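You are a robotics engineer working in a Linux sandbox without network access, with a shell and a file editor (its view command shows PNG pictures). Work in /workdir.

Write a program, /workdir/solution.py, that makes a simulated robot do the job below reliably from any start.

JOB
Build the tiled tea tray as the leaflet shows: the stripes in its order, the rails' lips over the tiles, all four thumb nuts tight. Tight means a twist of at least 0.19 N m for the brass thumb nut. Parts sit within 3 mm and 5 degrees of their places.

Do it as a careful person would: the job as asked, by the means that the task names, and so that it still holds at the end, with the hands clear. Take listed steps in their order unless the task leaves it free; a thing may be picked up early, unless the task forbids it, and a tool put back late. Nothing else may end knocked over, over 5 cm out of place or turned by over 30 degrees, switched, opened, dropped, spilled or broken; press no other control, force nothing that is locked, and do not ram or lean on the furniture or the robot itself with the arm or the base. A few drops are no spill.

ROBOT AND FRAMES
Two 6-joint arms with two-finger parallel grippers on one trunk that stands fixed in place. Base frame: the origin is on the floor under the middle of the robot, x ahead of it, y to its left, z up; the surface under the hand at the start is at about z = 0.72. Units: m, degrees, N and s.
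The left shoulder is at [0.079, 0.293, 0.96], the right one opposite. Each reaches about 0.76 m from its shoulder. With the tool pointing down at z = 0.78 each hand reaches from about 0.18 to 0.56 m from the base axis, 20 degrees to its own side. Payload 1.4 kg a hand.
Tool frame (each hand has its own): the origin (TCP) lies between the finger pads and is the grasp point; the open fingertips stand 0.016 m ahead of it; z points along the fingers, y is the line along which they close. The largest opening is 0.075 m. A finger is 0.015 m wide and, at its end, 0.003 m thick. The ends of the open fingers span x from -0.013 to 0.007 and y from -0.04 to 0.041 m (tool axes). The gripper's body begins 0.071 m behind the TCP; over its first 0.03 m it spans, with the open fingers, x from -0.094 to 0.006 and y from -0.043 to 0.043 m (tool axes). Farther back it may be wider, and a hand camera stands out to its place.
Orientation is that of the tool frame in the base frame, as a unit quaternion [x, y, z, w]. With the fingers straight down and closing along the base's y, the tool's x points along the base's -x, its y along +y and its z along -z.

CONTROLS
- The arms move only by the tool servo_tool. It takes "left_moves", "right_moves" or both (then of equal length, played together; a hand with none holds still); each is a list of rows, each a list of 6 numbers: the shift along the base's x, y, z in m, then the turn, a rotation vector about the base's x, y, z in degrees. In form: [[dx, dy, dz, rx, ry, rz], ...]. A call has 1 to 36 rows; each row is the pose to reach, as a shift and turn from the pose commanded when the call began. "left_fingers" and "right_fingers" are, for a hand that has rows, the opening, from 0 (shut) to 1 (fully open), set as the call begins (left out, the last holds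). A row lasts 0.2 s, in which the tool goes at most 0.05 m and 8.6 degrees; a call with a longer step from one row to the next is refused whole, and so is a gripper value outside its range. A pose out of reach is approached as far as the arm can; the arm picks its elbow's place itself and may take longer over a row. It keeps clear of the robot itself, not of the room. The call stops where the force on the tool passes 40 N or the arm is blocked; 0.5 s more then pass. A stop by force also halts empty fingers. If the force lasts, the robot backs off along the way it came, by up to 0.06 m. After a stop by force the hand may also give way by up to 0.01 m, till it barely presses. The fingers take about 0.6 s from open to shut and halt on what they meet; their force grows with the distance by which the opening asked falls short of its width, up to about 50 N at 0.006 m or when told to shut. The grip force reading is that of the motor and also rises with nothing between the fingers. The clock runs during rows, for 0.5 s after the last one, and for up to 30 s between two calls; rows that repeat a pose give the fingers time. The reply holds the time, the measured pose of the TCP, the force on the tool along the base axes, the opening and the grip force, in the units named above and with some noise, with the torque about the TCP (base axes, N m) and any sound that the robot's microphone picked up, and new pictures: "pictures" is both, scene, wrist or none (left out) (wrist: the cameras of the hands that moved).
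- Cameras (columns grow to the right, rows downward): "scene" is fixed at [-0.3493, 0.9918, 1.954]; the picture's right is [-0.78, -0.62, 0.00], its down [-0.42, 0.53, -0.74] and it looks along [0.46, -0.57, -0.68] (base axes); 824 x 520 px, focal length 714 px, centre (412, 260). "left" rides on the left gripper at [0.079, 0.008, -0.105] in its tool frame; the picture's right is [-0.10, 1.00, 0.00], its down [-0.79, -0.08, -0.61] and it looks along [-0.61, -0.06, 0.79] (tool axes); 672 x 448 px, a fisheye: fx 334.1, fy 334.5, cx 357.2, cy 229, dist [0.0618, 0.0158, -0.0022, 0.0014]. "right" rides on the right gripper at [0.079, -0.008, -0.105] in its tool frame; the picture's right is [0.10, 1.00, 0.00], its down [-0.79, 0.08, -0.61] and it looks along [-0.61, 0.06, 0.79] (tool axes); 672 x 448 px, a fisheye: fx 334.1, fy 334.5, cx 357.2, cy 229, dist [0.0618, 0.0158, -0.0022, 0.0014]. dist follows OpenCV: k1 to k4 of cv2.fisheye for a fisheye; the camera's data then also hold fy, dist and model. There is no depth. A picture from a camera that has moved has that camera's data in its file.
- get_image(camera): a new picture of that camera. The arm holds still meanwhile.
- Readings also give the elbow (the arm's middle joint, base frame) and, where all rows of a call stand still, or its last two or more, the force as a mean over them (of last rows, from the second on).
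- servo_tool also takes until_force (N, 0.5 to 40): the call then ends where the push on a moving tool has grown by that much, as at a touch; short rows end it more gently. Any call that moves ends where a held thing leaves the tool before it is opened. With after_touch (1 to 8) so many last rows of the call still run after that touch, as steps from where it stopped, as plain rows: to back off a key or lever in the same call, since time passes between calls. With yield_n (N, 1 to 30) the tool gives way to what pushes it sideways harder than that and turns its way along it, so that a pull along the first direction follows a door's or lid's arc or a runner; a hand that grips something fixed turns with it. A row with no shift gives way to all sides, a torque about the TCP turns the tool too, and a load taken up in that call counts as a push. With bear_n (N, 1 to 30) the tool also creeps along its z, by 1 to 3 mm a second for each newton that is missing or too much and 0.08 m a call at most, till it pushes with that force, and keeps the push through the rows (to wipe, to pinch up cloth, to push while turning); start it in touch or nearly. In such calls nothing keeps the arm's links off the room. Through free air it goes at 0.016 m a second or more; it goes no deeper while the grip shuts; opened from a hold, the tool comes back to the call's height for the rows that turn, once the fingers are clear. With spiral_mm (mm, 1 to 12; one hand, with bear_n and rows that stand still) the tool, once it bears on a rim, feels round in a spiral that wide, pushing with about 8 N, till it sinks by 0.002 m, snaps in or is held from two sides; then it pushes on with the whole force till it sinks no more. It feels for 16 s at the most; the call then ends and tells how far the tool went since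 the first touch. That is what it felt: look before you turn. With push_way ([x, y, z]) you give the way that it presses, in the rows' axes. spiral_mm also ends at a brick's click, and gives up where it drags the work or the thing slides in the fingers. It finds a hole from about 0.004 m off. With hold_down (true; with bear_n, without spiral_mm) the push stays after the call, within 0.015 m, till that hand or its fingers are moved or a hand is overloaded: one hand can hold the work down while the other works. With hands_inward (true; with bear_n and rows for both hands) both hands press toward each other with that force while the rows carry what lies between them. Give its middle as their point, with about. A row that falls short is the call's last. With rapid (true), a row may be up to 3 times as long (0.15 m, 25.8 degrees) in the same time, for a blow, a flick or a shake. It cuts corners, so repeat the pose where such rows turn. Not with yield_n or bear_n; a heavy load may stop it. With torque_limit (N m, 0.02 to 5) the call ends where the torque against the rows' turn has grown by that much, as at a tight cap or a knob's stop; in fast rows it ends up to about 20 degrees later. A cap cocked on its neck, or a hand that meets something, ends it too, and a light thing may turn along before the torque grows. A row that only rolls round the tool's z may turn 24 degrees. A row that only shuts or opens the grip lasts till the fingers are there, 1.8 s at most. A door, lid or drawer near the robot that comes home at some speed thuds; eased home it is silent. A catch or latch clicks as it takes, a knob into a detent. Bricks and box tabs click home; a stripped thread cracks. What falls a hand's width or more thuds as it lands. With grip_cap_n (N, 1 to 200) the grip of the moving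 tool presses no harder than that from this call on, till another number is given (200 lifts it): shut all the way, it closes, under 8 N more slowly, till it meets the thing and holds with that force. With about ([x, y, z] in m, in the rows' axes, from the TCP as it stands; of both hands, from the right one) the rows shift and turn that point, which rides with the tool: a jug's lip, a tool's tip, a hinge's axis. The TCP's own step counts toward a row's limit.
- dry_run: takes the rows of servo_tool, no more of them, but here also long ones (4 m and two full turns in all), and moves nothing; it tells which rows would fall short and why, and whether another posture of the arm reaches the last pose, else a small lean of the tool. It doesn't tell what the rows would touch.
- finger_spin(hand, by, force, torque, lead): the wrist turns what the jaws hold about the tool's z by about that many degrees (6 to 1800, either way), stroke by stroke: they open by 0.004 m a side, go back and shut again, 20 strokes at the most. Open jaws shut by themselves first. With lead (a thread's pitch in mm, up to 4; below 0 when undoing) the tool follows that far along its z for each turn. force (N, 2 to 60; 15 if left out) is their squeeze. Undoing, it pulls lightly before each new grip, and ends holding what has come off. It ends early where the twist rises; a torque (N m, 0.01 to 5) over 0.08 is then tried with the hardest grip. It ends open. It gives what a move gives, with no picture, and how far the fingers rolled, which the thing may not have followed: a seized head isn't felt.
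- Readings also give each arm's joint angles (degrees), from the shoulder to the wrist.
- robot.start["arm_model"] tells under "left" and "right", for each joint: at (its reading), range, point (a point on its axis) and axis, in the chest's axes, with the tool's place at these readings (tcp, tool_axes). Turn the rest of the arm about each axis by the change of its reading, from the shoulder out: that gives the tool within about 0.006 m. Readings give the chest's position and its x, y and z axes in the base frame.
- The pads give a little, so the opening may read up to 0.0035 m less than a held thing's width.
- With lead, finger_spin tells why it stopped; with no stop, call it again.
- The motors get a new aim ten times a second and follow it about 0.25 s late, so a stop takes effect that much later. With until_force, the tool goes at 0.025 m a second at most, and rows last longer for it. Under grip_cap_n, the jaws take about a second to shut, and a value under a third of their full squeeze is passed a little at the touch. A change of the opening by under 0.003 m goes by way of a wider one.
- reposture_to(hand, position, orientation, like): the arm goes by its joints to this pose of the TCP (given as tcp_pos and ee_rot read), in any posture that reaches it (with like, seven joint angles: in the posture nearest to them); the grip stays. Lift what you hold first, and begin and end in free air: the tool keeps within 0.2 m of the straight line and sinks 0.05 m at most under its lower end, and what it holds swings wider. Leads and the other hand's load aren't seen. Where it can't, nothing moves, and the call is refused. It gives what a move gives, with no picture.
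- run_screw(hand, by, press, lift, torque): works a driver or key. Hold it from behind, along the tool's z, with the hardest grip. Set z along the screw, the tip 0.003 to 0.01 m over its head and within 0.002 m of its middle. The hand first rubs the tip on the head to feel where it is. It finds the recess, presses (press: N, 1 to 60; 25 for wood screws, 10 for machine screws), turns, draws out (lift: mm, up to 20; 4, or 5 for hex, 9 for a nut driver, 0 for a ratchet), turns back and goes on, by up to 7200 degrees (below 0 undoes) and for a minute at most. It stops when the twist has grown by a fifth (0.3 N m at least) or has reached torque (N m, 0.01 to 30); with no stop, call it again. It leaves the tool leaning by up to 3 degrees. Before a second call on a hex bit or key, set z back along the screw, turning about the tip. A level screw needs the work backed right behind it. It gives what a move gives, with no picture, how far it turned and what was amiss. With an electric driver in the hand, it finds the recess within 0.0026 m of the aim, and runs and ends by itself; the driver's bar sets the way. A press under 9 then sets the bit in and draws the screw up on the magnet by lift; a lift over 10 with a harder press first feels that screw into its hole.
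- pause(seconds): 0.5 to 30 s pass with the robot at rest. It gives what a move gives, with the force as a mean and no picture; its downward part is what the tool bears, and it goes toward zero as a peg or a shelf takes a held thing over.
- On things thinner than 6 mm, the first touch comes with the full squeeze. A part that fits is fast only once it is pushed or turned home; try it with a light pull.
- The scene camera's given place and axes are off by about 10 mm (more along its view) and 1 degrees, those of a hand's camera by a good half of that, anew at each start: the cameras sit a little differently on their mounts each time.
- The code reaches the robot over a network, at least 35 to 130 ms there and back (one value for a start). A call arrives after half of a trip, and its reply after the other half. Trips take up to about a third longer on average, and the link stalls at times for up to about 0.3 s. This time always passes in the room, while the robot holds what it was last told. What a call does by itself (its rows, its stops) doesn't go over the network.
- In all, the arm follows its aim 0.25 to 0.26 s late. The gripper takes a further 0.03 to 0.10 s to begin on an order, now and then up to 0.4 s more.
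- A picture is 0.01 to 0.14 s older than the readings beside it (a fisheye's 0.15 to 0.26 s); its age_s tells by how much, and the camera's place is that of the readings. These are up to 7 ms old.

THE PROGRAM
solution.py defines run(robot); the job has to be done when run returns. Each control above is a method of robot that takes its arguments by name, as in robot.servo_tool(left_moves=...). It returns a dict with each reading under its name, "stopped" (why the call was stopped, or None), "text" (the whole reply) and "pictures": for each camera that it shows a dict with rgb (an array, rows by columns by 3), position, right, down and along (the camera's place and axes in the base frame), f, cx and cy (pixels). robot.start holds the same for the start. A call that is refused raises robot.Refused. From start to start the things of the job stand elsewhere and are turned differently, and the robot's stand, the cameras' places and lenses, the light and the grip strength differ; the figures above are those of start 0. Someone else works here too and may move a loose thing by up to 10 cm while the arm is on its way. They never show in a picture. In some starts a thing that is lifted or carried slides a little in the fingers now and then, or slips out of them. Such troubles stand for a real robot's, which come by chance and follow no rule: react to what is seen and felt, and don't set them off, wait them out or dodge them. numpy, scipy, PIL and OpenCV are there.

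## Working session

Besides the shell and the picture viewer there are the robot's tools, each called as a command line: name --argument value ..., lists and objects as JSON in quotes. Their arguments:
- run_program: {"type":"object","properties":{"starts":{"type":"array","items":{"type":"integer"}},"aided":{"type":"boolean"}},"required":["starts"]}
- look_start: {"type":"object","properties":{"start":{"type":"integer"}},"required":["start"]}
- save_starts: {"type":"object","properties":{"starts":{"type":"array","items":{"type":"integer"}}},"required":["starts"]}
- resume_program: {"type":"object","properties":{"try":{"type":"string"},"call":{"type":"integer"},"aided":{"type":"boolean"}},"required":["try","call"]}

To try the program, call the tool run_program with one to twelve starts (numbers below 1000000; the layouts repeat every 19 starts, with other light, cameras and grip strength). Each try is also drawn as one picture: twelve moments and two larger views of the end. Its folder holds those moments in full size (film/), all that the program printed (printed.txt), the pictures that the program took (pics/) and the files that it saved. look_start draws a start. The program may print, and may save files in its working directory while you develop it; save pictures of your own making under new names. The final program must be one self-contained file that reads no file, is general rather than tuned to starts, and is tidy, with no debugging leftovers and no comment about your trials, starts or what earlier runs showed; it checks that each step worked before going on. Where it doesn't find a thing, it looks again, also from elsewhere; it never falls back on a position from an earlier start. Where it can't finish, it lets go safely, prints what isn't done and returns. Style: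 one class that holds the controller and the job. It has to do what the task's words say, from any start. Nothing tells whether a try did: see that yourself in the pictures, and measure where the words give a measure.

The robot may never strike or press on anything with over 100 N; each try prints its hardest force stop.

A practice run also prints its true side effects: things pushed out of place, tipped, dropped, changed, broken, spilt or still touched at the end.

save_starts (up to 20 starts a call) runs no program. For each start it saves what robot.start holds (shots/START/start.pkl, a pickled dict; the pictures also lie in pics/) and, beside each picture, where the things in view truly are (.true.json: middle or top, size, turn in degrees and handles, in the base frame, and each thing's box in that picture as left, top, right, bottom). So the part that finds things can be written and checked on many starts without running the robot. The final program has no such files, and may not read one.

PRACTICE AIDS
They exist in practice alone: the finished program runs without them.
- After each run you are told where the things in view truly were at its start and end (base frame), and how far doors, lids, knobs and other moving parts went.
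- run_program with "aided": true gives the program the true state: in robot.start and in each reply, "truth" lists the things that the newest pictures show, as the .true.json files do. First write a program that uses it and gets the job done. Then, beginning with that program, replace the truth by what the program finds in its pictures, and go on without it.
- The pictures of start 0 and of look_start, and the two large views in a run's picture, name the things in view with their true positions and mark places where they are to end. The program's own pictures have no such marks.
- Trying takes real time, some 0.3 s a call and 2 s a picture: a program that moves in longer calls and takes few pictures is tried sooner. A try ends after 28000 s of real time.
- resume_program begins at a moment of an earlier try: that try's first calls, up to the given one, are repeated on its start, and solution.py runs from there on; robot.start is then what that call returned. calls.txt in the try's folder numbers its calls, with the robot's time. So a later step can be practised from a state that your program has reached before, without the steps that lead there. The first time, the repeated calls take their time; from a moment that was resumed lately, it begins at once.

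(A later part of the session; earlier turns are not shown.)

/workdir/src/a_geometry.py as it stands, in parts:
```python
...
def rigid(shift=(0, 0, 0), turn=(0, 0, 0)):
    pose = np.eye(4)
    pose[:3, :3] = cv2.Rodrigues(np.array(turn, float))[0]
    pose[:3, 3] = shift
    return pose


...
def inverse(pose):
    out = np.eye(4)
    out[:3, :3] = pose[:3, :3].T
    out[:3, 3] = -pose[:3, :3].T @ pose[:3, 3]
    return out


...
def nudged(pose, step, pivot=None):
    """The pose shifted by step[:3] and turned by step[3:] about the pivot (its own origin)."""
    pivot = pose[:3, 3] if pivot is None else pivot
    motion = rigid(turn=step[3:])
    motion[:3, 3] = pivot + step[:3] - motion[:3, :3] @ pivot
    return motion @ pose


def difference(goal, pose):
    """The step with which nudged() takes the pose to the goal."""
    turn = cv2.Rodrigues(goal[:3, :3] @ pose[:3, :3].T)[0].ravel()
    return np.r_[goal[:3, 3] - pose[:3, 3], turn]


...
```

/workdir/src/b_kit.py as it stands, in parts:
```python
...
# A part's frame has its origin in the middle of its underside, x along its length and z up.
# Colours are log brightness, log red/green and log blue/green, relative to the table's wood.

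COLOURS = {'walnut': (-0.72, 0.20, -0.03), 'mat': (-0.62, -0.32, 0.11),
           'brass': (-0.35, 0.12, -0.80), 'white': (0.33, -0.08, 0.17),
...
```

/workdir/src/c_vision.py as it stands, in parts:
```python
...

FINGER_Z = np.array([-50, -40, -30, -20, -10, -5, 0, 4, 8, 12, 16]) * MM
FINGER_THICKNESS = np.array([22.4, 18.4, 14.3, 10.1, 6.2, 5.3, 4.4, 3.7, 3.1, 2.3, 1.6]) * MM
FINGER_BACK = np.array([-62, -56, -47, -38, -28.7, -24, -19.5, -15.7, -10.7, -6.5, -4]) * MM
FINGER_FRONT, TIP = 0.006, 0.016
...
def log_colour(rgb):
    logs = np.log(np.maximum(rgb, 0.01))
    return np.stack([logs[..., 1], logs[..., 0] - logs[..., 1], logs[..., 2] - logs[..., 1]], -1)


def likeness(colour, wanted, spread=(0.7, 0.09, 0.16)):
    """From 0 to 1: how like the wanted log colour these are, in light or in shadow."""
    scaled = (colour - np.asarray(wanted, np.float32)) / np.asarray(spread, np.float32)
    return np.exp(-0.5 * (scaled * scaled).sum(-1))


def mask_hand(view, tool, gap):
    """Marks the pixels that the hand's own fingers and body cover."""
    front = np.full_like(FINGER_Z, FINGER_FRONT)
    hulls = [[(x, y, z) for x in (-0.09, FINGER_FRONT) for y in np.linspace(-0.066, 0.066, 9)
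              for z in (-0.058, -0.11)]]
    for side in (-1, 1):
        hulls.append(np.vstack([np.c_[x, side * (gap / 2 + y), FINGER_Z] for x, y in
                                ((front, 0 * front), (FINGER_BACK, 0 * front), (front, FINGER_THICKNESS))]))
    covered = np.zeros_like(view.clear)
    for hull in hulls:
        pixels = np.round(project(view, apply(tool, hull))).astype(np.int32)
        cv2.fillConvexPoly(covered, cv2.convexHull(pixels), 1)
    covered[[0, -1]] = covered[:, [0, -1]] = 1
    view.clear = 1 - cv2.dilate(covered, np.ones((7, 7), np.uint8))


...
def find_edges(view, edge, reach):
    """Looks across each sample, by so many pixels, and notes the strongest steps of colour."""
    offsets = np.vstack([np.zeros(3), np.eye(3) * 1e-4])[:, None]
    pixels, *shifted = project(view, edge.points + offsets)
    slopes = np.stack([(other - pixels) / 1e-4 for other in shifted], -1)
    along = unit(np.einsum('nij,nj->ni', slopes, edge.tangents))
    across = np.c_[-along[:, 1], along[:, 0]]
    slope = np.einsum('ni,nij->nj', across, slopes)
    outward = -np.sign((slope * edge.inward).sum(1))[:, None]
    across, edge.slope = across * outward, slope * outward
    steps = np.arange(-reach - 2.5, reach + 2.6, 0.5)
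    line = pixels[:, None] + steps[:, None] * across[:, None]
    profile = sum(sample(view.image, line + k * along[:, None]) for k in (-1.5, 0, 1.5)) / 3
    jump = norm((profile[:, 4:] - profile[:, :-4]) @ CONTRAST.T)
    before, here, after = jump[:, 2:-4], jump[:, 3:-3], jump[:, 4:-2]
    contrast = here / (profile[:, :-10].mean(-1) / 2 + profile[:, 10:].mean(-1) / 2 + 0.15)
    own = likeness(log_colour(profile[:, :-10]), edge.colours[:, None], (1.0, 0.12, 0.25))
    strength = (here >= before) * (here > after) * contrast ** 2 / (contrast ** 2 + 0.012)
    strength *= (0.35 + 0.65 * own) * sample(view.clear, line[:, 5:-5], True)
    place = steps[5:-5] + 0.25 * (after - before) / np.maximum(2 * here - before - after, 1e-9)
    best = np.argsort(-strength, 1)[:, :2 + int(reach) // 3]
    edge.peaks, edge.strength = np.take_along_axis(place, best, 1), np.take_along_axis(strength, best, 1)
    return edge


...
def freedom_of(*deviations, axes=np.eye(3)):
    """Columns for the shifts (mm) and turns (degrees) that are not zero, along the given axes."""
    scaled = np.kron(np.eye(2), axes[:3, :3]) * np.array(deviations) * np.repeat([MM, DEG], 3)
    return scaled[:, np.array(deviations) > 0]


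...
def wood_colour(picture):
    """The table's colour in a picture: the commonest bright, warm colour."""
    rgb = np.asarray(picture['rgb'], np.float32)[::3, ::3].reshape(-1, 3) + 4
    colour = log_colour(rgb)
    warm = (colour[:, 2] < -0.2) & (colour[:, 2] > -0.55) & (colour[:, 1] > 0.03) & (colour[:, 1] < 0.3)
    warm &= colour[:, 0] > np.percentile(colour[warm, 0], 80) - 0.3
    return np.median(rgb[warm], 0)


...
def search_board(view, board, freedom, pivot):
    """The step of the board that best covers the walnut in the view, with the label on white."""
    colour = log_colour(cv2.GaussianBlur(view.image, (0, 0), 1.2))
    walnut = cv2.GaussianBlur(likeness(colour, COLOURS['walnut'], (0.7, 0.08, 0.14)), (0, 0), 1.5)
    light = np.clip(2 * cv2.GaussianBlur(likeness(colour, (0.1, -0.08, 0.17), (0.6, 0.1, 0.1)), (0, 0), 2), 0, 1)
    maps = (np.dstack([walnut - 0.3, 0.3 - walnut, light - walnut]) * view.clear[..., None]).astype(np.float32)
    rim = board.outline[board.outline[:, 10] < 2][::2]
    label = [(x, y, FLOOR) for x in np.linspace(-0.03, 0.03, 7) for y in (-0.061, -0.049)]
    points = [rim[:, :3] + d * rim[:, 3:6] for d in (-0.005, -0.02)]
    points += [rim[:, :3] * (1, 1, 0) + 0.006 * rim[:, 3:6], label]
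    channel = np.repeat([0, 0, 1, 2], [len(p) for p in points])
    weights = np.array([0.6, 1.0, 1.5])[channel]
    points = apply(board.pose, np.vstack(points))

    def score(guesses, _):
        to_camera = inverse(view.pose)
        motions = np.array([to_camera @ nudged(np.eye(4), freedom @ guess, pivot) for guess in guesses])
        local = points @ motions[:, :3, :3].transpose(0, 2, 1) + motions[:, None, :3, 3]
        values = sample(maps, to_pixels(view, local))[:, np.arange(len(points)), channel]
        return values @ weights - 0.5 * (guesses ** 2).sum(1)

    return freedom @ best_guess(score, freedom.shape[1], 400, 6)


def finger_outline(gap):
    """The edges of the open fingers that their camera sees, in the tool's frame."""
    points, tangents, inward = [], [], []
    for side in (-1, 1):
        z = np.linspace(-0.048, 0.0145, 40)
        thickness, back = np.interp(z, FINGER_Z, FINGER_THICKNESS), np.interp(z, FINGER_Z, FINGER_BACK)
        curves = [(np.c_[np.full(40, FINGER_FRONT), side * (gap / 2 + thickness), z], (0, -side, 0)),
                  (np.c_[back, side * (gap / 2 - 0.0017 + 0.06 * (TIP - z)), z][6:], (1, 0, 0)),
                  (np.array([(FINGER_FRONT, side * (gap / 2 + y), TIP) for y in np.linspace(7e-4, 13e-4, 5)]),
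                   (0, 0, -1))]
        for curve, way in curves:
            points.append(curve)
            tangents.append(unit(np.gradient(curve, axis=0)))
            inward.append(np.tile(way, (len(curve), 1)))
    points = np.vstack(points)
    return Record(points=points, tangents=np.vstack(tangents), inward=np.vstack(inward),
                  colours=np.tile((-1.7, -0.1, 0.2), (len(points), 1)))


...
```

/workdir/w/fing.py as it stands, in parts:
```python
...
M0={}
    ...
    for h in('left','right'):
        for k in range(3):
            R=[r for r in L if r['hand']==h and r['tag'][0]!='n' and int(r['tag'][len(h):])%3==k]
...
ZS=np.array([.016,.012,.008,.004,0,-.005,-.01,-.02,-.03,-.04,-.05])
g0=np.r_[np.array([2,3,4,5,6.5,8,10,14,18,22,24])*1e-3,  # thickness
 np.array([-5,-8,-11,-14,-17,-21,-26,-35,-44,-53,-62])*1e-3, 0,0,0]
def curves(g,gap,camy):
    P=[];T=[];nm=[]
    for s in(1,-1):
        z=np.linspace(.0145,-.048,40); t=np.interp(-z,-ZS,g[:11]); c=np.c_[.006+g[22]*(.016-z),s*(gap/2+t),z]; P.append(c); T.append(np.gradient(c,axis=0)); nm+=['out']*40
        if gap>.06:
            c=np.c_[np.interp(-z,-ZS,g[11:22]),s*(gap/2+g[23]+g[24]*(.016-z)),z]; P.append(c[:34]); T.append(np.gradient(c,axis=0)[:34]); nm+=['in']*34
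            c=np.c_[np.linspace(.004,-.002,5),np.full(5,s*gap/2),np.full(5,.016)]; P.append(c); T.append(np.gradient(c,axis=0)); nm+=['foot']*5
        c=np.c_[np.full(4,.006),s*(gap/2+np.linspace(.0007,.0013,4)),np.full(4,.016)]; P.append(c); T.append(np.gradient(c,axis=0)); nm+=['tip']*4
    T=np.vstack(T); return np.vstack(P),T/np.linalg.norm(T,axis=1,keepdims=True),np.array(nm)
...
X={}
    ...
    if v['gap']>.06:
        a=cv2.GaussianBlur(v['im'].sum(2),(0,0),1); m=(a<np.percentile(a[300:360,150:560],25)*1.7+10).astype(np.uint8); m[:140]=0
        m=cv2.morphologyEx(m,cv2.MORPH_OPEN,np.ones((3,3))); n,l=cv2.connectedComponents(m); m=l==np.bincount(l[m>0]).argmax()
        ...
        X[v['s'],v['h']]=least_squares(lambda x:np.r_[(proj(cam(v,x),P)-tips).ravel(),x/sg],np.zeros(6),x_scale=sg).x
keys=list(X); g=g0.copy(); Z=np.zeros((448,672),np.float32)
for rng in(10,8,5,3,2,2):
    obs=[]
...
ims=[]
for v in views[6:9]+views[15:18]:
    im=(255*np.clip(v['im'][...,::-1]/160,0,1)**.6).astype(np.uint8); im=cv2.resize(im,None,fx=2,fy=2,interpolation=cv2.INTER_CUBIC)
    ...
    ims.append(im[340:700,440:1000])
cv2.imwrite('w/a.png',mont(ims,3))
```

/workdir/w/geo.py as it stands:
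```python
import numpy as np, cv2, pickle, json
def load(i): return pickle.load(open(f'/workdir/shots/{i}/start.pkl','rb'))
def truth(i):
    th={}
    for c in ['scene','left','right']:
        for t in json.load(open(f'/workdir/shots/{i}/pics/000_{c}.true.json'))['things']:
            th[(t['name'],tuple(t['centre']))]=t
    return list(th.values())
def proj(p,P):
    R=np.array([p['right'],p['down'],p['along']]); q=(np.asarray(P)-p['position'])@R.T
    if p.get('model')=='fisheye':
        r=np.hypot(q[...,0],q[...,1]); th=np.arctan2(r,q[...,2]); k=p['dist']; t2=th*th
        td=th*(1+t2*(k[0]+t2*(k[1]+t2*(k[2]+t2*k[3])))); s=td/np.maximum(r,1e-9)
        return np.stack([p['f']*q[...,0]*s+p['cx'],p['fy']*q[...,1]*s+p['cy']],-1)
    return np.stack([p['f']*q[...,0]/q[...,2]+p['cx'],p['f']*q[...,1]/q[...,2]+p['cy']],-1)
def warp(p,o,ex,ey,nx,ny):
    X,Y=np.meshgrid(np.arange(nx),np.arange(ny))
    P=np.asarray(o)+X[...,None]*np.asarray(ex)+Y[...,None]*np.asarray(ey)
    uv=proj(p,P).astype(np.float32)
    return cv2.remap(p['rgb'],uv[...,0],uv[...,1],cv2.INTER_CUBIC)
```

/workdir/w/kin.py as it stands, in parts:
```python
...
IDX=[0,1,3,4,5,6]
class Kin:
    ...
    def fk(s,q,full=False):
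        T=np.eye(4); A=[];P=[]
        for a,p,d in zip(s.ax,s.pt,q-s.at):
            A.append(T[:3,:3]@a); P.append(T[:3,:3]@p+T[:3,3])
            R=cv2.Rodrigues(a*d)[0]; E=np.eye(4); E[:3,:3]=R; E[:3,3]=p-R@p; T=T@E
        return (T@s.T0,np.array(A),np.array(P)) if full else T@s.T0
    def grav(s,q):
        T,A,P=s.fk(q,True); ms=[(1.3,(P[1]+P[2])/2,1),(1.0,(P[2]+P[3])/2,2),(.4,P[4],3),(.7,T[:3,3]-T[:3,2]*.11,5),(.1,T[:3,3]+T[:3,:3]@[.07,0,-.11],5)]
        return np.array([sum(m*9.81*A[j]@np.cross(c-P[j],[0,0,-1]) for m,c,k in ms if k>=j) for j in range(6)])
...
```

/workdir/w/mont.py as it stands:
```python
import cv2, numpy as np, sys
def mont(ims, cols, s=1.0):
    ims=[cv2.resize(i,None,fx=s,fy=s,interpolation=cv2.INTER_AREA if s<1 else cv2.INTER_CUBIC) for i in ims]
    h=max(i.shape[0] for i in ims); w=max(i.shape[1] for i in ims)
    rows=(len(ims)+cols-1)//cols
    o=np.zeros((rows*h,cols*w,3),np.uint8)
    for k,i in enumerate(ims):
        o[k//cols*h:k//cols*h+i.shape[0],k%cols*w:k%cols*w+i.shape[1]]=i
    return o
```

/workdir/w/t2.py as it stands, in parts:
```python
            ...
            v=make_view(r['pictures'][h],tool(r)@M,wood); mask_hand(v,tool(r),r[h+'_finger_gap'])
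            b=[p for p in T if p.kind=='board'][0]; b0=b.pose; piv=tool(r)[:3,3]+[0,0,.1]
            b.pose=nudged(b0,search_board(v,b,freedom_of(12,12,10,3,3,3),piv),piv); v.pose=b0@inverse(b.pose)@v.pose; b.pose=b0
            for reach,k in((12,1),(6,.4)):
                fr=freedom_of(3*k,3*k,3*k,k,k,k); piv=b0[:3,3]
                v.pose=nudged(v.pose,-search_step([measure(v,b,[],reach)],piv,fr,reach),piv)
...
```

View /workdir/w/a.png

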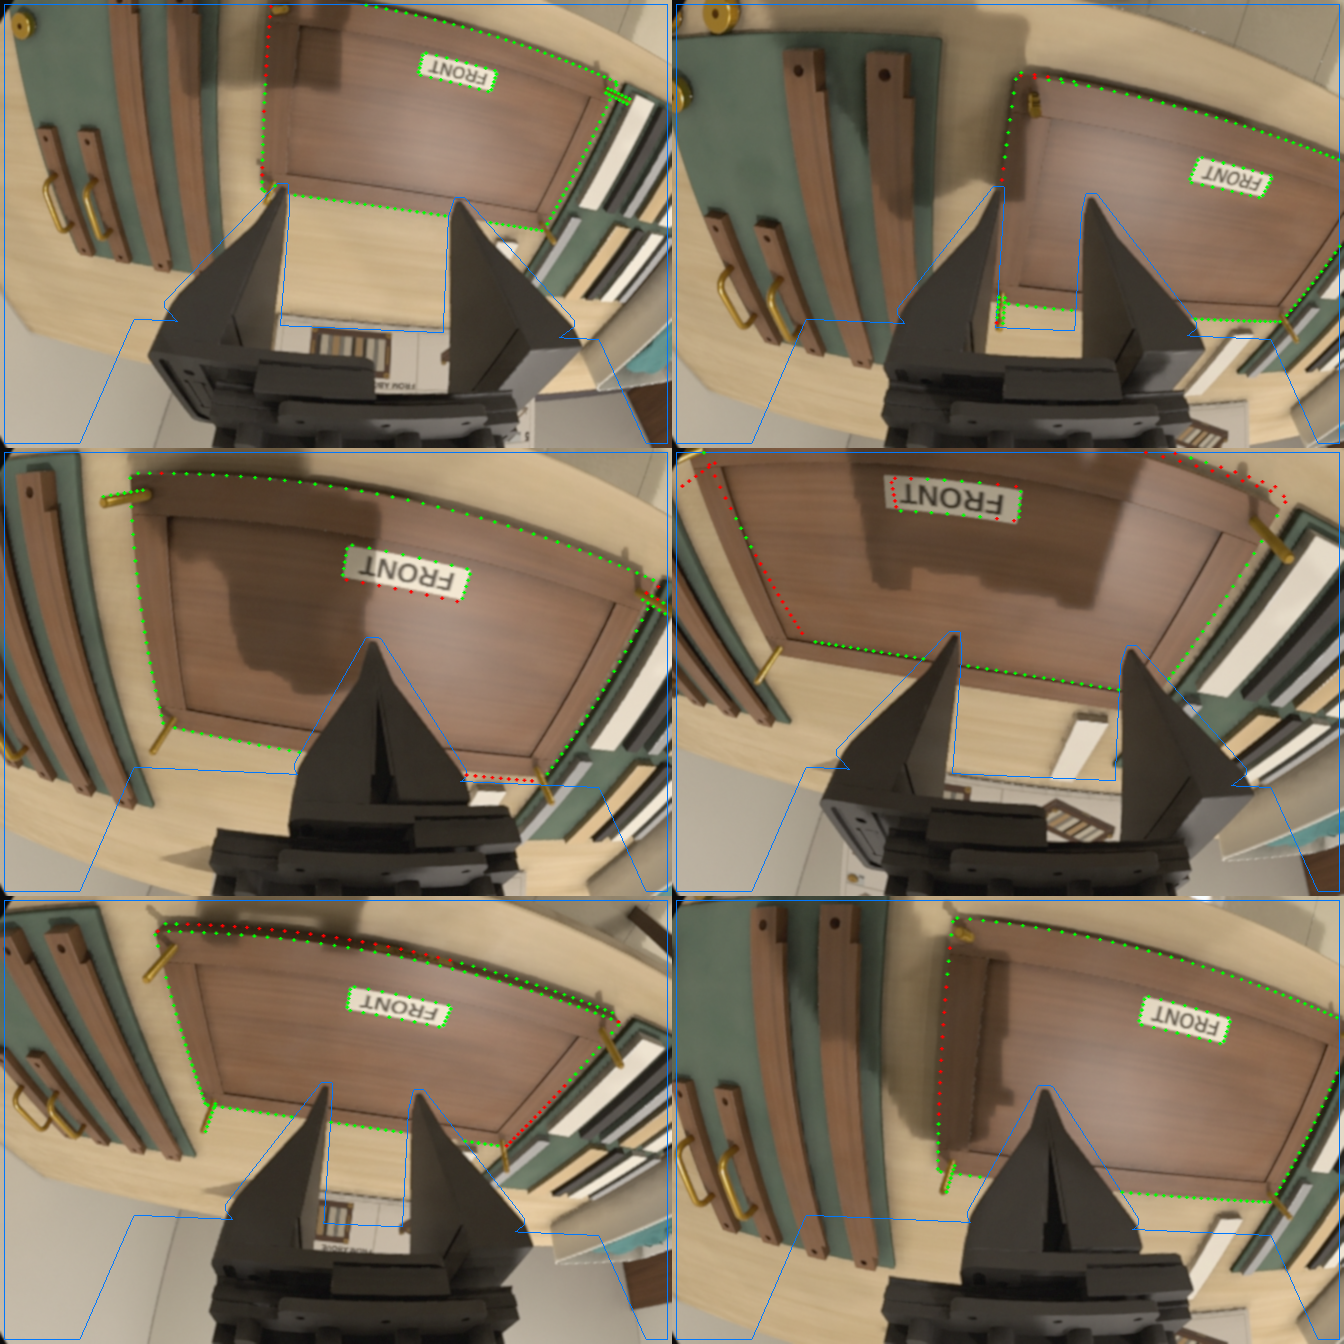

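```bash
cd /workdir; python - <<'E'
import re
p='src/c_vision.py'; s=open(p).read()
s=s.replace("""    return np.stack([logs[..., 1], logs[..., 0] - logs[..., 1], logs[..., 2] - logs[..., 1]], -1)
""","""    return logs @ np.array([[0, 1, 0], [1, -1.7, 0.7], [0, -1, 1]], np.float32).T
""")
s=s.replace("spread=(0.7, 0.09, 0.16)","spread=(0.7, 0.07, 0.2)").replace("(1.0, 0.12, 0.25))","edge.spread)").replace("(0.7, 0.08, 0.14)","(0.7, 0.065, 0.25)").replace("(0.1, -0.08, 0.17), (0.6, 0.1, 0.1)","(0.1, 0.04, 0.17), (0.6, 0.06, 0.1)")
s=s.replace("    own = likeness(log_colour(profile[:, :-10]), edge.colours[:, None], edge.spread)\n","    spread = np.where(edge.colours[:, None, 2:] < -0.5, (1.0, 0.3, 0.45), (1.0, 0.09, 0.3))\n    own = likeness(log_colour(profile[:, :-10]), edge.colours[:, None], spread)\n")
s=s.replace("(-1.7, -0.1, 0.2)","(-1.7, 0.04, 0.2)").replace("(-0.058, -0.11)","(-0.066, -0.11)")
s=s.replace("warm = (colour[:, 2] < -0.2) & (colour[:, 2] > -0.55) & (colour[:, 1] > 0.03) & (colour[:, 1] < 0.3)","warm = (np.abs(colour[:, 2] + 0.37) < 0.17) & (np.abs(colour[:, 1] + 0.07) < 0.13)")
s=s.replace("""    for side in (-1, 1):
        hulls.append(np.vstack([np.c_[x, side * (gap / 2 + y), FINGER_Z] for x, y in
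                                ((front, 0 * front), (FINGER_BACK, 0 * front), (front, FINGER_THICKNESS))]))
""","""    for side in (-1, 1):
        hulls.append(np.vstack([np.c_[x, side * (gap / 2 + y), FINGER_Z] for x, y in
                                ((front, 0 * front), (FINGER_BACK, 0 * front), (front, FINGER_THICKNESS))]))
""")
s=s.replace("np.array([-50, -40,","np.array([-68, -50, -40,").replace("np.array([22.4, 18.4","np.array([29, 22.4, 18.4").replace("np.array([-62, -56","np.array([-80, -62, -56")
s=s.replace("np.linspace(-0.066, 0.066, 9)","np.linspace(-0.05, 0.05, 9)")
open(p,'w').write(s)
p='src/b_kit.py'; s=open(p).read()
a=s.index("COLOURS = {"); b=s.index("WIDTHS")
s=s[:a]+"""COLOURS = {'walnut': (-0.72, 0.18, 0.03), 'mat': (-0.62, -0.24, 0.11),
           'brass': (-0.35, -0.44, -0.80), 'white': (0.33, 0.04, 0.17),
           'beige': (0.05, 0.02, -0.06), 'grey': (-0.12, 0.06, 0.27),
           'black': (-1.25, 0.06, 0.21)}
"""+s[b:]
s=s.replace("log brightness, log red/green and log blue/green,","log brightness, pink against green and blue against yellow,")
open(p,'w').write(s)
E
python w/t2.py
cat > w/t3.py <<'E'
from lib import *
from kin import Kin, IDX
D=pickle.load(open('w/reg.pkl','rb'))
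def model(v,K,th):
    q=np.radians(v['q'])[IDX]; g=v['g']
    dq=th[:6]+th[6:12]*g+th[24:30]*np.tanh(g/.15)
    T=K.fk(q+dq)@v['F0']
    return nudged(T,th[12:18],np.array([.06,.3 if v['h']=='left' else -.3,.96]))@rigid(th[18:21],th[21:24])
sg=np.r_[[.04]*6,[.004,.004,.006,.02,.02,.02],[.005]*3,[.02]*3,[.002]*3,[.01]*3,[.01]*6]
sets={'joint':[1]*6+[0]*24,'j+sag':[1]*12+[0]*18,'j+base':[1]*6+[0]*6+[1]*6+[0]*12,'j+tool':[1]*6+[0]*12+[1]*6+[0]*6,'all':[1]*30}
for s in(0,6,7,13):
  for h in SIDES:
    K=Kin(load(s)['arm_model'][h]); W=[v for v in D if v['s']==s and v['h']==h and v['qual']>.6 and v['q'][4]<82]
    for v in W:
        q=np.radians(v['q'])[IDX]; v['g']=K.grav(q); v['F0']=inverse(K.fk(q))@v['read']; v['true']=v['cam']@inverse(v['M'])
    for name,use in sets.items():
        use=np.array(use)*sg
        def res(z):
            th=z[:30]*use; o=[]
            for v in W:
                m=nudged(model(v,K,th),np.r_[z[30:32]*.001,0,0,0,z[32]*.006],np.array([.43,0,.72])); o.append(difference(v['true'],m)/[.001,.001,.001,.004,.004,.004])
            return np.r_[np.ravel(o),z]
        z=np.zeros(33)
        for fs in(5,1.5): z=least_squares(res,z,loss='soft_l1',f_scale=fs,max_nfev=6).x
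        E=res(z)[:-33].reshape(-1,6)*[1,1,1,.23,.23,.23]; th=z[:30]*use
        print(s,h,name.ljust(7),len(W),np.median(abs(E),0),'j',(th[:6]/DEG).round(1), *(['sag',(th[6:12]/DEG).round(1)] if use[6] else []),*(['b',(th[12:15]*1e3).round(),(th[15:18]/DEG).round(1)] if use[12] else []),*(['t',(th[18:21]*1e3).round(),(th[21:24]/DEG).round(1)] if use[18] and name!='all' else []))
E
python w/t3.py
```

```text
0 left [167. 138.  97.] 0.81 [-7.78 -9.8   5.36] [-0.01  0.25 -0.1 ] 0.22
    [0.72 0.7  0.69 0.71 0.81 0.64 0.77 0.79 0.61 0.73 0.72 0.76 0.72] 0.48
0 right [173. 144. 101.] 0.83 [ 3.44 -2.52  3.66] [-0.21  0.12  0.23] 0.24
    [0.76 0.72 0.7  0.65 0.81 0.74 0.72 0.81 0.81 0.77 0.77 0.75 0.76] 0.38
6 left [210. 180. 133.] 0.85 [1.85 2.32 1.27] [-0.31 -0.04  0.21] 0.21
    [0.72 0.47 0.64 0.71 0.84 0.68 0.69 0.71 0.68 0.74 0.73 0.76 0.71] 0.42
6 right [183. 173. 135.] 0.89 [-10.7   -2.26  19.55] [-0.14  0.06 -0.34] 0.24
    [0.79 0.57 0.7  0.7  0.82 0.74 0.69 0.8  0.74 0.77 0.54 0.72 0.78] 0.41
7 left [192. 163. 112.] 0.79 [-1.31 -4.36 -7.32] [-0.05  0.03  0.39] 0.21
    [0.69 0.72 0.67 0.46 0.81 0.66 0.63 0.73 0.73 0.74 0.7  0.7  0.7 ] 0.41
7 right [187. 153. 105.] 0.77 [-0.7  -6.97 -0.24] [-0.2   0.42  0.14] 0.22
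    [0.74 0.75 0.65 0.36 0.74 0.72 0.75 0.76 0.8  0.55 0.58 0.7  0.75] 0.44
13 left [183. 156. 114.] 0.8 [-4.66 -0.18  0.59] [ 0.29  0.52 -0.31] 0.21
    [0.29 0.71 0.28 0.34 0.44 0.66 0.64 0.57 0.3  0.48 0.69 0.55 0.68] 0.46
13 right [197. 176. 134.] 0.85 [-11.95   6.64   7.34] [ 0.56 -0.4  -0.43] 0.18
    [0.79 0.76 0.72 0.69 0.81 0.75 0.74 0.79 0.77 0.42 0.77 0.75 0.78] 0.44
0 left joint   9 [2.39 0.5  0.66 0.18 0.33 0.19] j [-0.4 -0.6  0.7 -0.2 -1.2 -1.3]
0 left j+sag   9 [1.28 1.14 0.68 0.08 0.27 0.19] j [-0.4 -1.1  1.1 -0.2 -1.2 -1.3] sag [-0.   0.  -0.1  0.9  0.2  0. ]
0 left j+base  9 [2.3  0.56 0.39 0.18 0.23 0.06] j [ 0.  -0.3  0.3 -0.  -1.9 -1. ] b [ 1.  5. -0.] [ 0.5 -0.5 -0. ]
0 left j+tool  9 [0.85 0.72 0.52 0.16 0.19 0.14] j [-0.5  0.4  0.2 -0.4 -1.3 -1.4] t [ 3.  0. -6.] [ 0.1 -0.5  0.1]
0 left all     9 [0.9  0.64 0.26 0.02 0.11 0.03] j [-0.2  0.4  0.4  0.  -1.7 -1.3] sag [-0.  -0.  -0.2  0.6 -0.2  0. ] b [ 1.  3. -0.] [ 0.4 -0.1  0.1]
0 right joint   13 [1.27 0.76 0.85 0.28 0.22 0.11] j [ 0.5 -0.4  0.2  0.4  1.4 -0. ]
0 right j+sag   13 [1.03 0.75 0.77 0.25 0.12 0.12] j [ 0.5 -0.4 -0.3  0.5  1.5 -0.2] sag [ 0.   0.   0.1  0.7 -0.3  0. ]
0 right j+base  13 [1.18 0.59 0.52 0.14 0.19 0.05] j [ 0.4  0.2 -0.3  0.7  0.5  0.1] b [-1. -1. -1.] [-0.7 -0.8  0.1]
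0 right j+tool  13 [0.55 0.58 0.51 0.09 0.17 0.1 ] j [ 0.4  0.6 -0.4  0.3  1.4 -0.3] t [ 3. -1. -4.] [-0.1 -0.4  0. ]
0 right all     13 [0.39 0.3  0.17 0.1  0.05 0.07] j [ 0.1  0.1 -0.4  0.9  0.8 -0.4] sag [ 0.   0.  -0.1  0.9  0.1 -0. ] b [-0.  2. -2.] [-0.6 -0.4  0. ]
6 left joint   12 [1.51 1.26 0.69 0.22 0.33 0.1 ] j [ 0.3 -1.5  1.7 -4.3  0.1  4.9]
6 left j+sag   12 [1.85 2.14 0.6  0.13 0.19 0.1 ] j [ 0.5 -3.3  2.5 -4.6  0.1  5. ] sag [ 0.   0.2 -0.   0.9  0.1  0. ]
6 left j+base  12 [0.96 1.35 0.45 0.21 0.2  0.16] j [ 0.5 -0.5  0.  -3.8 -0.9  5.3] b [-17.   9.   0.] [ 0.9 -0.7 -0.1]
6 left j+tool  12 [1.06 0.47 0.46 0.13 0.3  0.12] j [ 0.1 -0.3  1.  -4.4 -0.1  4.4] t [ 4.  1. -6.] [ 0.2 -0.6 -0.2]
6 left all     12 [0.68 0.47 0.41 0.12 0.15 0.13] j [ 0.2 -1.2 -0.3 -3.2 -0.5  4.7] sag [-0.   0.1 -0.   0.7 -0.1  0. ] b [-16.   6.  -2.] [ 0.7  0.1 -0.1]
6 right joint   11 [2.35 1.63 0.97 0.18 0.3  0.11] j [ 0.6 -1.4  1.4 -2.4  0.9  1.6]
6 right j+sag   11 [2.73 1.98 0.71 0.18 0.26 0.11] j [ 0.7 -2.7  1.8 -2.5  0.9  1.6] sag [0.  0.1 0.  0.8 0.2 0. ]
6 right j+base  11 [1.31 1.1  0.61 0.15 0.28 0.15] j [ 0.6  0.1 -0.2 -1.6  0.   1.8] b [-8. -6. -2.] [-0.4 -1.1  0.1]
6 right j+tool  11 [0.62 0.48 0.82 0.1  0.12 0.1 ] j [ 0.4 -0.4  1.  -2.5  0.7  1.1] t [ 3. -0. -5.] [ 0.  -0.7  0.1]
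6 right all     11 [0.43 0.62 0.4  0.11 0.11 0.11] j [ 0.2 -0.9  0.2 -1.5  0.3  1.2] sag [ 0.   0.1 -0.1  1.  -0.4  0. ] b [-6. -2. -1.] [-0.4 -0.2  0. ]
7 left joint   10 [2.17 2.03 0.48 0.21 0.21 0.12] j [ 0.5 -1.5  1.9 -2.   0.8  0.4]
7 left j+sag   10 [2.27 1.98 0.48 0.21 0.15 0.12] j [ 0.5 -2.   1.3 -2.1  0.8  0.4] sag [ 0.   0.   0.2  0.1 -0.1 -0. ]
7 left j+base  10 [1.13 1.91 0.39 0.17 0.15 0.19] j [ 0.1 -0.8  0.8 -1.5  0.2  0.5] b [-7. -0. -1.] [ 0.4 -0.5 -0. ]
7 left j+tool  10 [0.78 0.43 0.3  0.08 0.12 0.13] j [ 0.4 -0.5  0.8 -1.7  0.7  0.2] t [ 3. -0. -4.] [ 0.  -0.5 -0. ]
7 left all     10 [0.38 0.44 0.31 0.06 0.07 0.15] j [-0.1 -0.7  0.2 -1.2  0.4  0.2] sag [ 0.   0.  -0.1  0.2  0.6 -0. ] b [-6. -2. -2.] [ 0.4 -0.1  0. ]
7 right joint   8 [1.73 2.84 0.66 0.27 0.35 0.22] j [-0.5  2.1 -3.7  3.7 -0.1 -5. ]
7 right j+sag   8 [1.6  2.64 0.65 0.31 0.27 0.21] j [-0.5 -2.7 -1.3  3.4 -0.1 -4.9] sag [-0.   0.5 -0.4 -0.2 -0.2 -0. ]
7 right j+base  8 [1.5  2.27 0.57 0.28 0.31 0.21] j [ 0.3  3.8 -4.9  3.3 -0.4 -4.3] b [ -0. -10.   7.] [-0.2 -0.2  0.1]
7 right j+tool  8 [1.67 1.5  0.43 0.08 0.24 0.21] j [-0.6  2.6 -4.   3.7 -0.1 -4.8] t [ 3.  1. -3.] [-0.1 -0.4 -0.2]
7 right all     8 [1.66 1.27 0.7  0.18 0.14 0.21] j [ 0.2 -1.7 -1.2  3.3  0.4 -4.2] sag [-0.   0.4 -0.4  1.  -0.6 -0. ] b [ 5. -5.  2.] [0.5 0.1 0. ]
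13 left joint   5 [1.69 2.57 0.53 0.4  0.68 0.12] j [-1.4  5.1 -9.   9.1  0.6  1.5]
13 left j+sag   5 [1.28 1.75 1.21 0.37 0.67 0.12] j [-1.4 -2.1 -8.4  8.5  0.6  1.6] sag [ 0.   0.7  0.1 -0.9  0.  -0. ]
13 left j+base  5 [0.64 0.81 0.85 0.35 0.64 0.1 ] j [ -0.9   7.5 -11.4   9.   -0.2   1.9] b [-6.  6. 10.] [ 0.6 -0.3  0.2]
13 left j+tool  5 [2.39 0.88 0.35 0.12 0.41 0.12] j [-1.8  5.6 -9.8  9.5  0.2  1.1] t [ 3. -1. -0.] [-0.4 -0.5 -0. ]
13 left all     5 [0.95 0.62 1.18 0.09 0.19 0.09] j [-1.2  0.3 -9.8  8.5  0.1  1.6] sag [-0.   0.7 -0.  -1.4  0.2 -0. ] b [-2.  4.  6.] [-0.2 -0.3  0.3]
13 right joint   10 [0.86 1.67 0.69 0.19 0.33 0.12] j [ 0.1  0.5 -1.   2.3  2.   0.8]
13 right j+sag   10 [1.34 1.9  0.73 0.2  0.23 0.12] j [ 0.1  0.6 -0.8  2.5  2.   0.7] sag [-0.   0.  -0.1  1.  -0.1 -0. ]
13 right j+base  10 [1.22 1.14 0.45 0.16 0.29 0.06] j [0.5 0.1 0.1 1.8 0.9 1.1] b [ 6. -2.  1.] [-0.9 -0.6  0.1]
13 right j+tool  10 [0.75 0.7  0.38 0.08 0.33 0.11] j [ 0.   1.  -0.6  1.8  1.8  0.6] t [ 3.  1. -5.] [ 0.1 -0.4 -0. ]
13 right all     10 [0.72 0.37 0.25 0.09 0.15 0.07] j [ 0.2 -0.4  0.6  2.   1.2  0.6] sag [ 0.   0.  -0.2  0.2 -0.3  0. ] b [8. 1. 0.] [-0.9  0.2  0. ]
```

```bash
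cd /workdir; sed -e 's/for k in range(3):/for k in range(2):/' -e "s/for v in views\[6:9\]+views\[15:18\]/for v in views[4:6]+views[10:12]/" -e "s/np.linspace(.0007,.0013,4)/np.linspace(.001,.002,4)/" -e "s/mont(ims,3)/mont(ims,2)/" w/fing.py > w/fing2.py
python - <<'E'
s=open('/workdir/w/fing2.py').read()
a=s.index("        a=cv2.GaussianBlur(v['im'].sum(2)"); b=s.index("keys=list(X)")
s=s[:a]+"""        M=[d['M'] for d in pickle.load(open('w/reg.pkl','rb')) if d['s']==v['s'] and d['h']==v['h']][0]
        X[v['s'],v['h']]=np.r_[M[:3,3]-M0[v['h']][:3,3]+[.003,0,-.004],0,0,0]
"""+s[b:]
s=s.replace("np.array([2,3,4,5,6.5,8,10,14,18,22,24])","np.array([3.2,3.9,4.7,5.3,6,7,8,12,16.4,20.6,24.8])").replace("(10,8,5,3,2,2)","(5,4,3,2,2,2)")
open('/workdir/w/fing2.py','w').write(s)
E
python w/fing2.py
```

```text
left [  79.22    7.84 -104.13] [0.68 0.74 0.21] [[-0.0977, -0.7871, -0.609], [0.9952, -0.077, -0.0601], [0.0005, -0.612, 0.7909]]
right [  79.13   -7.61 -104.33] [0.59 0.57 0.19] [[0.0975, -0.7872, -0.6089], [0.9952, 0.0773, 0.0593], [0.0004, -0.6118, 0.791]]
[np.float64(74.8), np.float64(37.9), np.float64(75.0), np.float64(37.8), np.float64(74.9), np.float64(37.8), np.float64(74.9), np.float64(37.9), np.float64(75.0), np.float64(37.8), np.float64(74.8), np.float64(37.9), np.float64(74.9), np.float64(37.9), np.float64(74.9), np.float64(37.9)]
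5 0.3573598427084437
4 0.11307661555918347
3 0.0920874414330011
2 0.09039790773136906
2 0.08951731640394049
2 0.09013078506507508
[ 2.7   3.48  4.17  4.88  5.57  6.47  7.26 11.24 15.45 19.63 23.7 ] [ -2.69  -7.73 -12.16 -16.94 -20.65 -25.11 -29.69 -38.6  -47.42 -56.49 -62.  ] [-2.08 -0.4  55.43]
(0, 'left') [-6.37 -9.72  2.09] [ 0.1   0.13 -0.08] in cam axes [-9.05  4.48  6.12]
(0, 'right') [ 5.21 -3.34  0.57] [-0.02 -0.06  0.37] in cam axes [-2.82 -4.7  -2.92]
(6, 'left') [ 3.4   1.66 -1.72] [-0.2   0.18  0.28] in cam axes [ 1.32 -1.75 -3.53]
(6, 'right') [-8.57 -3.32 16.95] [-0.12  0.08 -0.22] in cam axes [-4.13 -3.88 18.43]
(7, 'left') [  1.15  -3.37 -10.85] [-0.04 -0.25  0.45] in cam axes [-3.47  5.99 -9.08]
(7, 'right') [ 1.16 -6.14 -3.26] [ 0.29 -0.12  0.41] in cam axes [-6.    0.61 -3.65]
(13, 'left') [-3.09 -1.52 -2.61] [ 0.39  0.1  -0.45] in cam axes [-1.22  4.15 -0.09]
(13, 'right') [-10.21   5.54   4.41] [-0.36 -0.32 -0.64] in cam axes [ 4.52  5.76 10.03]
```

```bash
cd /workdir; python - <<'E'
import re
p='src/c_vision.py'; s=open(p).read()
s=re.sub(r"FINGER_THICKNESS = .*","FINGER_THICKNESS = np.array([31, 23.7, 19.6, 15.45, 11.25, 7.25, 6.5, 5.6, 4.9, 4.2, 3.5, 2.7]) * MM",s)
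s=re.sub(r"FINGER_BACK = .*","FINGER_BACK = -np.array([80, 65, 56.5, 47.4, 38.6, 29.7, 25.1, 20.7, 16.9, 12.2, 7.7, 3.2]) * MM",s)
s=s.replace("gap / 2 - 0.0017 + 0.06 * (TIP - z)","gap / 2 - 0.0004 + 0.0554 * (TIP - z)").replace("np.linspace(7e-4, 13e-4, 5)","np.linspace(0.001, 0.002, 5)")
open(p,'w').write(s)
p='w/t2.py'; s=open(p).read()
s=s.replace("piv=tool(r)[:3,3]+[0,0,.1]","piv=b0[:3,3]").replace("freedom_of(12,12,10,3,3,3)","freedom_of(25,25,12,3,3,3)")
open(p,'w').write(s)
E
python w/t2.py
cat > w/t4.py <<'E'
from lib import *
from kin import Kin, IDX
D=pickle.load(open('w/reg.pkl','rb'))
def model(v,K,th):
    q=np.radians(v['q'])[IDX]; g=v['g']
    dq=th[:6]+th[6:12]*g+th[24:30]*(q-np.array([0,.7,1.2,1.1,1.57,0]))
    T=K.fk(q+dq)@v['F0']
    return nudged(T,th[12:18],np.array([.06,.3 if v['h']=='left' else -.3,.96]))@rigid(th[18:21],th[21:24])
sg=np.r_[[.05]*6,[.004,.002,.004,.02,.02,.02],[.005]*3,[.01]*3,[.005]*3,[.01]*3,[.01]*6]
for s in(0,6,7,13):
  for h in SIDES:
    K=Kin(load(s)['arm_model'][h]); W=[v for v in D if v['s']==s and v['h']==h and v['qual']>.6 and v['q'][4]<(78 if s==13 else 84)]
    for v in W:
        q=np.radians(v['q'])[IDX]; v['g']=K.grav(q); v['F0']=inverse(K.fk(q))@v['read']; v['true']=v['cam']@inverse(v['M'])
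    use=sg
    def res(z):
        th=z[:30]*use; o=[]
        for v in W:
            m=nudged(model(v,K,th),np.r_[z[30:32]*.001,0,0,0,z[32]*.006],np.array([.43,0,.72])); o.append(difference(v['true'],m)/[.0006,.0006,.0006,.002,.002,.002])
        return np.r_[np.ravel(o),z]
    z=np.zeros(33)
    for fs in(5,2): z=least_squares(res,z,loss='soft_l1',f_scale=fs,max_nfev=8).x
    E=res(z)[:-33].reshape(-1,6)*[.6,.6,.6,.115,.115,.115]; th=z[:30]*use
    print(s,h,len(W),np.sqrt((E**2).mean(0)),'j',(th[:6]/DEG).round(1),'sag',(th[7:11]/DEG).round(2),'\n     b',(th[12:15]*1e3).round(),(th[15:18]/DEG).round(1),'t',(th[18:21]*1e3).round(1),(th[21:24]/DEG).round(1),'gain%',(th[24:]*100).round(1))
E
python w/t4.py
```

```text
0 left [167. 138.  97.] 0.82 [-5.55 -9.95  2.36] [-0.03  0.06 -0.12] 0.32
    [0.73 0.7  0.69 0.54 0.8  0.63 0.76 0.79 0.57 0.73 0.72 0.76 0.72] 0.47
0 right [173. 144. 101.] 0.85 [ 6.02 -2.69  0.63] [-0.17 -0.06  0.28] 0.26
    [0.76 0.49 0.7  0.66 0.45 0.74 0.7  0.81 0.81 0.46 0.77 0.75 0.76] 0.43
6 left [210. 180. 133.] 0.86 [ 4.38  2.53 -1.83] [-0.34 -0.22  0.19] 0.24
    [0.71 0.42 0.68 0.41 0.44 0.68 0.66 0.71 0.67 0.56 0.73 0.47 0.71] 0.43
6 right [183. 173. 135.] 0.9 [-8.59 -2.5  17.01] [-0.1  -0.12 -0.31] 0.23
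    [0.79 0.56 0.69 0.51 0.81 0.74 0.69 0.8  0.75 0.57 0.73 0.72 0.79] 0.44
7 left [192. 163. 112.] 0.8 [  1.19  -4.34 -10.71] [-0.09 -0.15  0.36] 0.21
    [0.69 0.71 0.67 0.69 0.45 0.65 0.62 0.32 0.45 0.44 0.7  0.7  0.7 ] 0.54
7 right [187. 153. 105.] 0.79 [ 1.78 -7.17 -3.43] [-0.16  0.26  0.22] 0.19
    [0.64 0.46 0.65 0.31 0.74 0.72 0.71 0.52 0.79 0.57 0.74 0.7  0.75] 0.47
13 left [183. 156. 114.] 0.81 [-2.32  0.   -2.55] [ 0.27  0.34 -0.31] 0.24
    [0.34 0.54 0.18 0.34 0.7  0.4  0.3  0.72 0.33 0.43 0.45 0.47 0.65] 0.46
13 right [197. 176. 134.] 0.86 [-9.87  6.56  4.38] [ 0.57 -0.57 -0.44] 0.24
    [0.79 0.57 0.44 0.69 0.53 0.4  0.71 0.49 0.51 0.42 0.55 0.75 0.78] 0.59
0 left 9 [0.85 0.53 0.26 0.1  0.16 0.17] j [-0.4 -0.5  0.6  0.5 -1.8 -1.8] sag [ 0.02 -0.21  0.57 -0.55] 
     b [-0.  1. -5.] [ 0.5 -0.   0. ] t [-0.2 -0.2 -2.3] [ 0.1 -0.5  0.1] gain% [-0.3  0.3  0.2 -0.1  0.2 -0. ]
0 right 10 [0.7  0.72 0.61 0.27 0.16 0.08] j [-0.4 -0.2 -0.4  0.9  0.7 -0.9] sag [ 0.02 -0.03  0.97  0.63] 
     b [ 0.  5. -5.] [-0.7 -0.1 -0. ] t [ 1.2 -0.5 -2.5] [-0.2 -0.1 -0. ] gain% [ 0.6  0.4 -0.   0.   0.1 -0.1]
6 left 8 [0.64 0.39 0.38 0.15 0.19 0.05] j [-0.  -0.4  0.  -3.5 -0.5  4.8] sag [0.02 0.01 1.28 0.4 ] 
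     b [-14.   5.  -2.] [ 0.6 -0.2  0. ] t [ 2.6  0.4 -1.9] [ 0.4 -0.3 -0.1] gain% [ 1.   0.1 -1.4 -0.8 -0.5 -0.4]
6 right 10 [0.85 0.57 0.77 0.16 0.26 0.12] j [ 0.4 -0.1  0.2 -1.4  0.3  1.1] sag [-0.   -0.1   1.19 -0.01] 
     b [-6. -2. -4.] [-0.5 -0.3  0. ] t [ 1.7  0.2 -2.1] [-0.1 -0.4  0.1] gain% [-0.6  0.3 -0.8 -0.3 -0.3  0. ]
7 left 8 [0.41 0.29 0.23 0.08 0.07 0.18] j [ 0.  -1.   0.8 -0.7  0.   0.5] sag [ 0.01 -0.09  0.3  -0.65] 
     b [-3.  1. -4.] [ 0.5 -0.5 -0. ] t [ 0.4 -1.7  1.9] [ 0.  -0.4 -0. ] gain% [ 0.5  0.5 -0.  -0.4 -0.6  0. ]
7 right 8 [5.6  2.68 1.64 0.85 0.98 0.17] j [ 0.3  5.2 -3.4  3.8  0.  -4.6] sag [-0.1  -0.18  0.3  -2.57] 
     b [ 3. -4. -4.] [ 0.1 -1.1  0. ] t [-1.3  2.  -9.4] [-0.7 -0.6 -0.2] gain% [-0.9  1.9 -1.9  2.2  2.  -0.2]
13 left 3 [ 0.24  0.32 10.83  0.23  0.11  0.04] j [ -1.7  -0.  -13.   12.    3.4   1.5] sag [ 0.46 -0.14 -3.47  1.63] 
     b [ 2. 10.  3.] [0.3 1.2 0.1] t [  3.  -24.5  15.2] [ 3.6 -0.1  0.1] gain% [-0.5  3.4 -7.1  2.3 -1.2  0.5]
13 right 3 [0.1  0.13 0.41 0.02 0.07 0.01] j [-0.5  3.2 -2.1  2.4  1.6 -0.1] sag [ 0.02 -0.2  -0.43 -0.39] 
     b [ 2. -1.  3.] [ 0.5  0.  -0. ] t [-1.  -0.4 -5.5] [ 0.4 -0.5 -0. ] gain% [0.9 0.3 0.3 0.2 0.3 0.2]
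```

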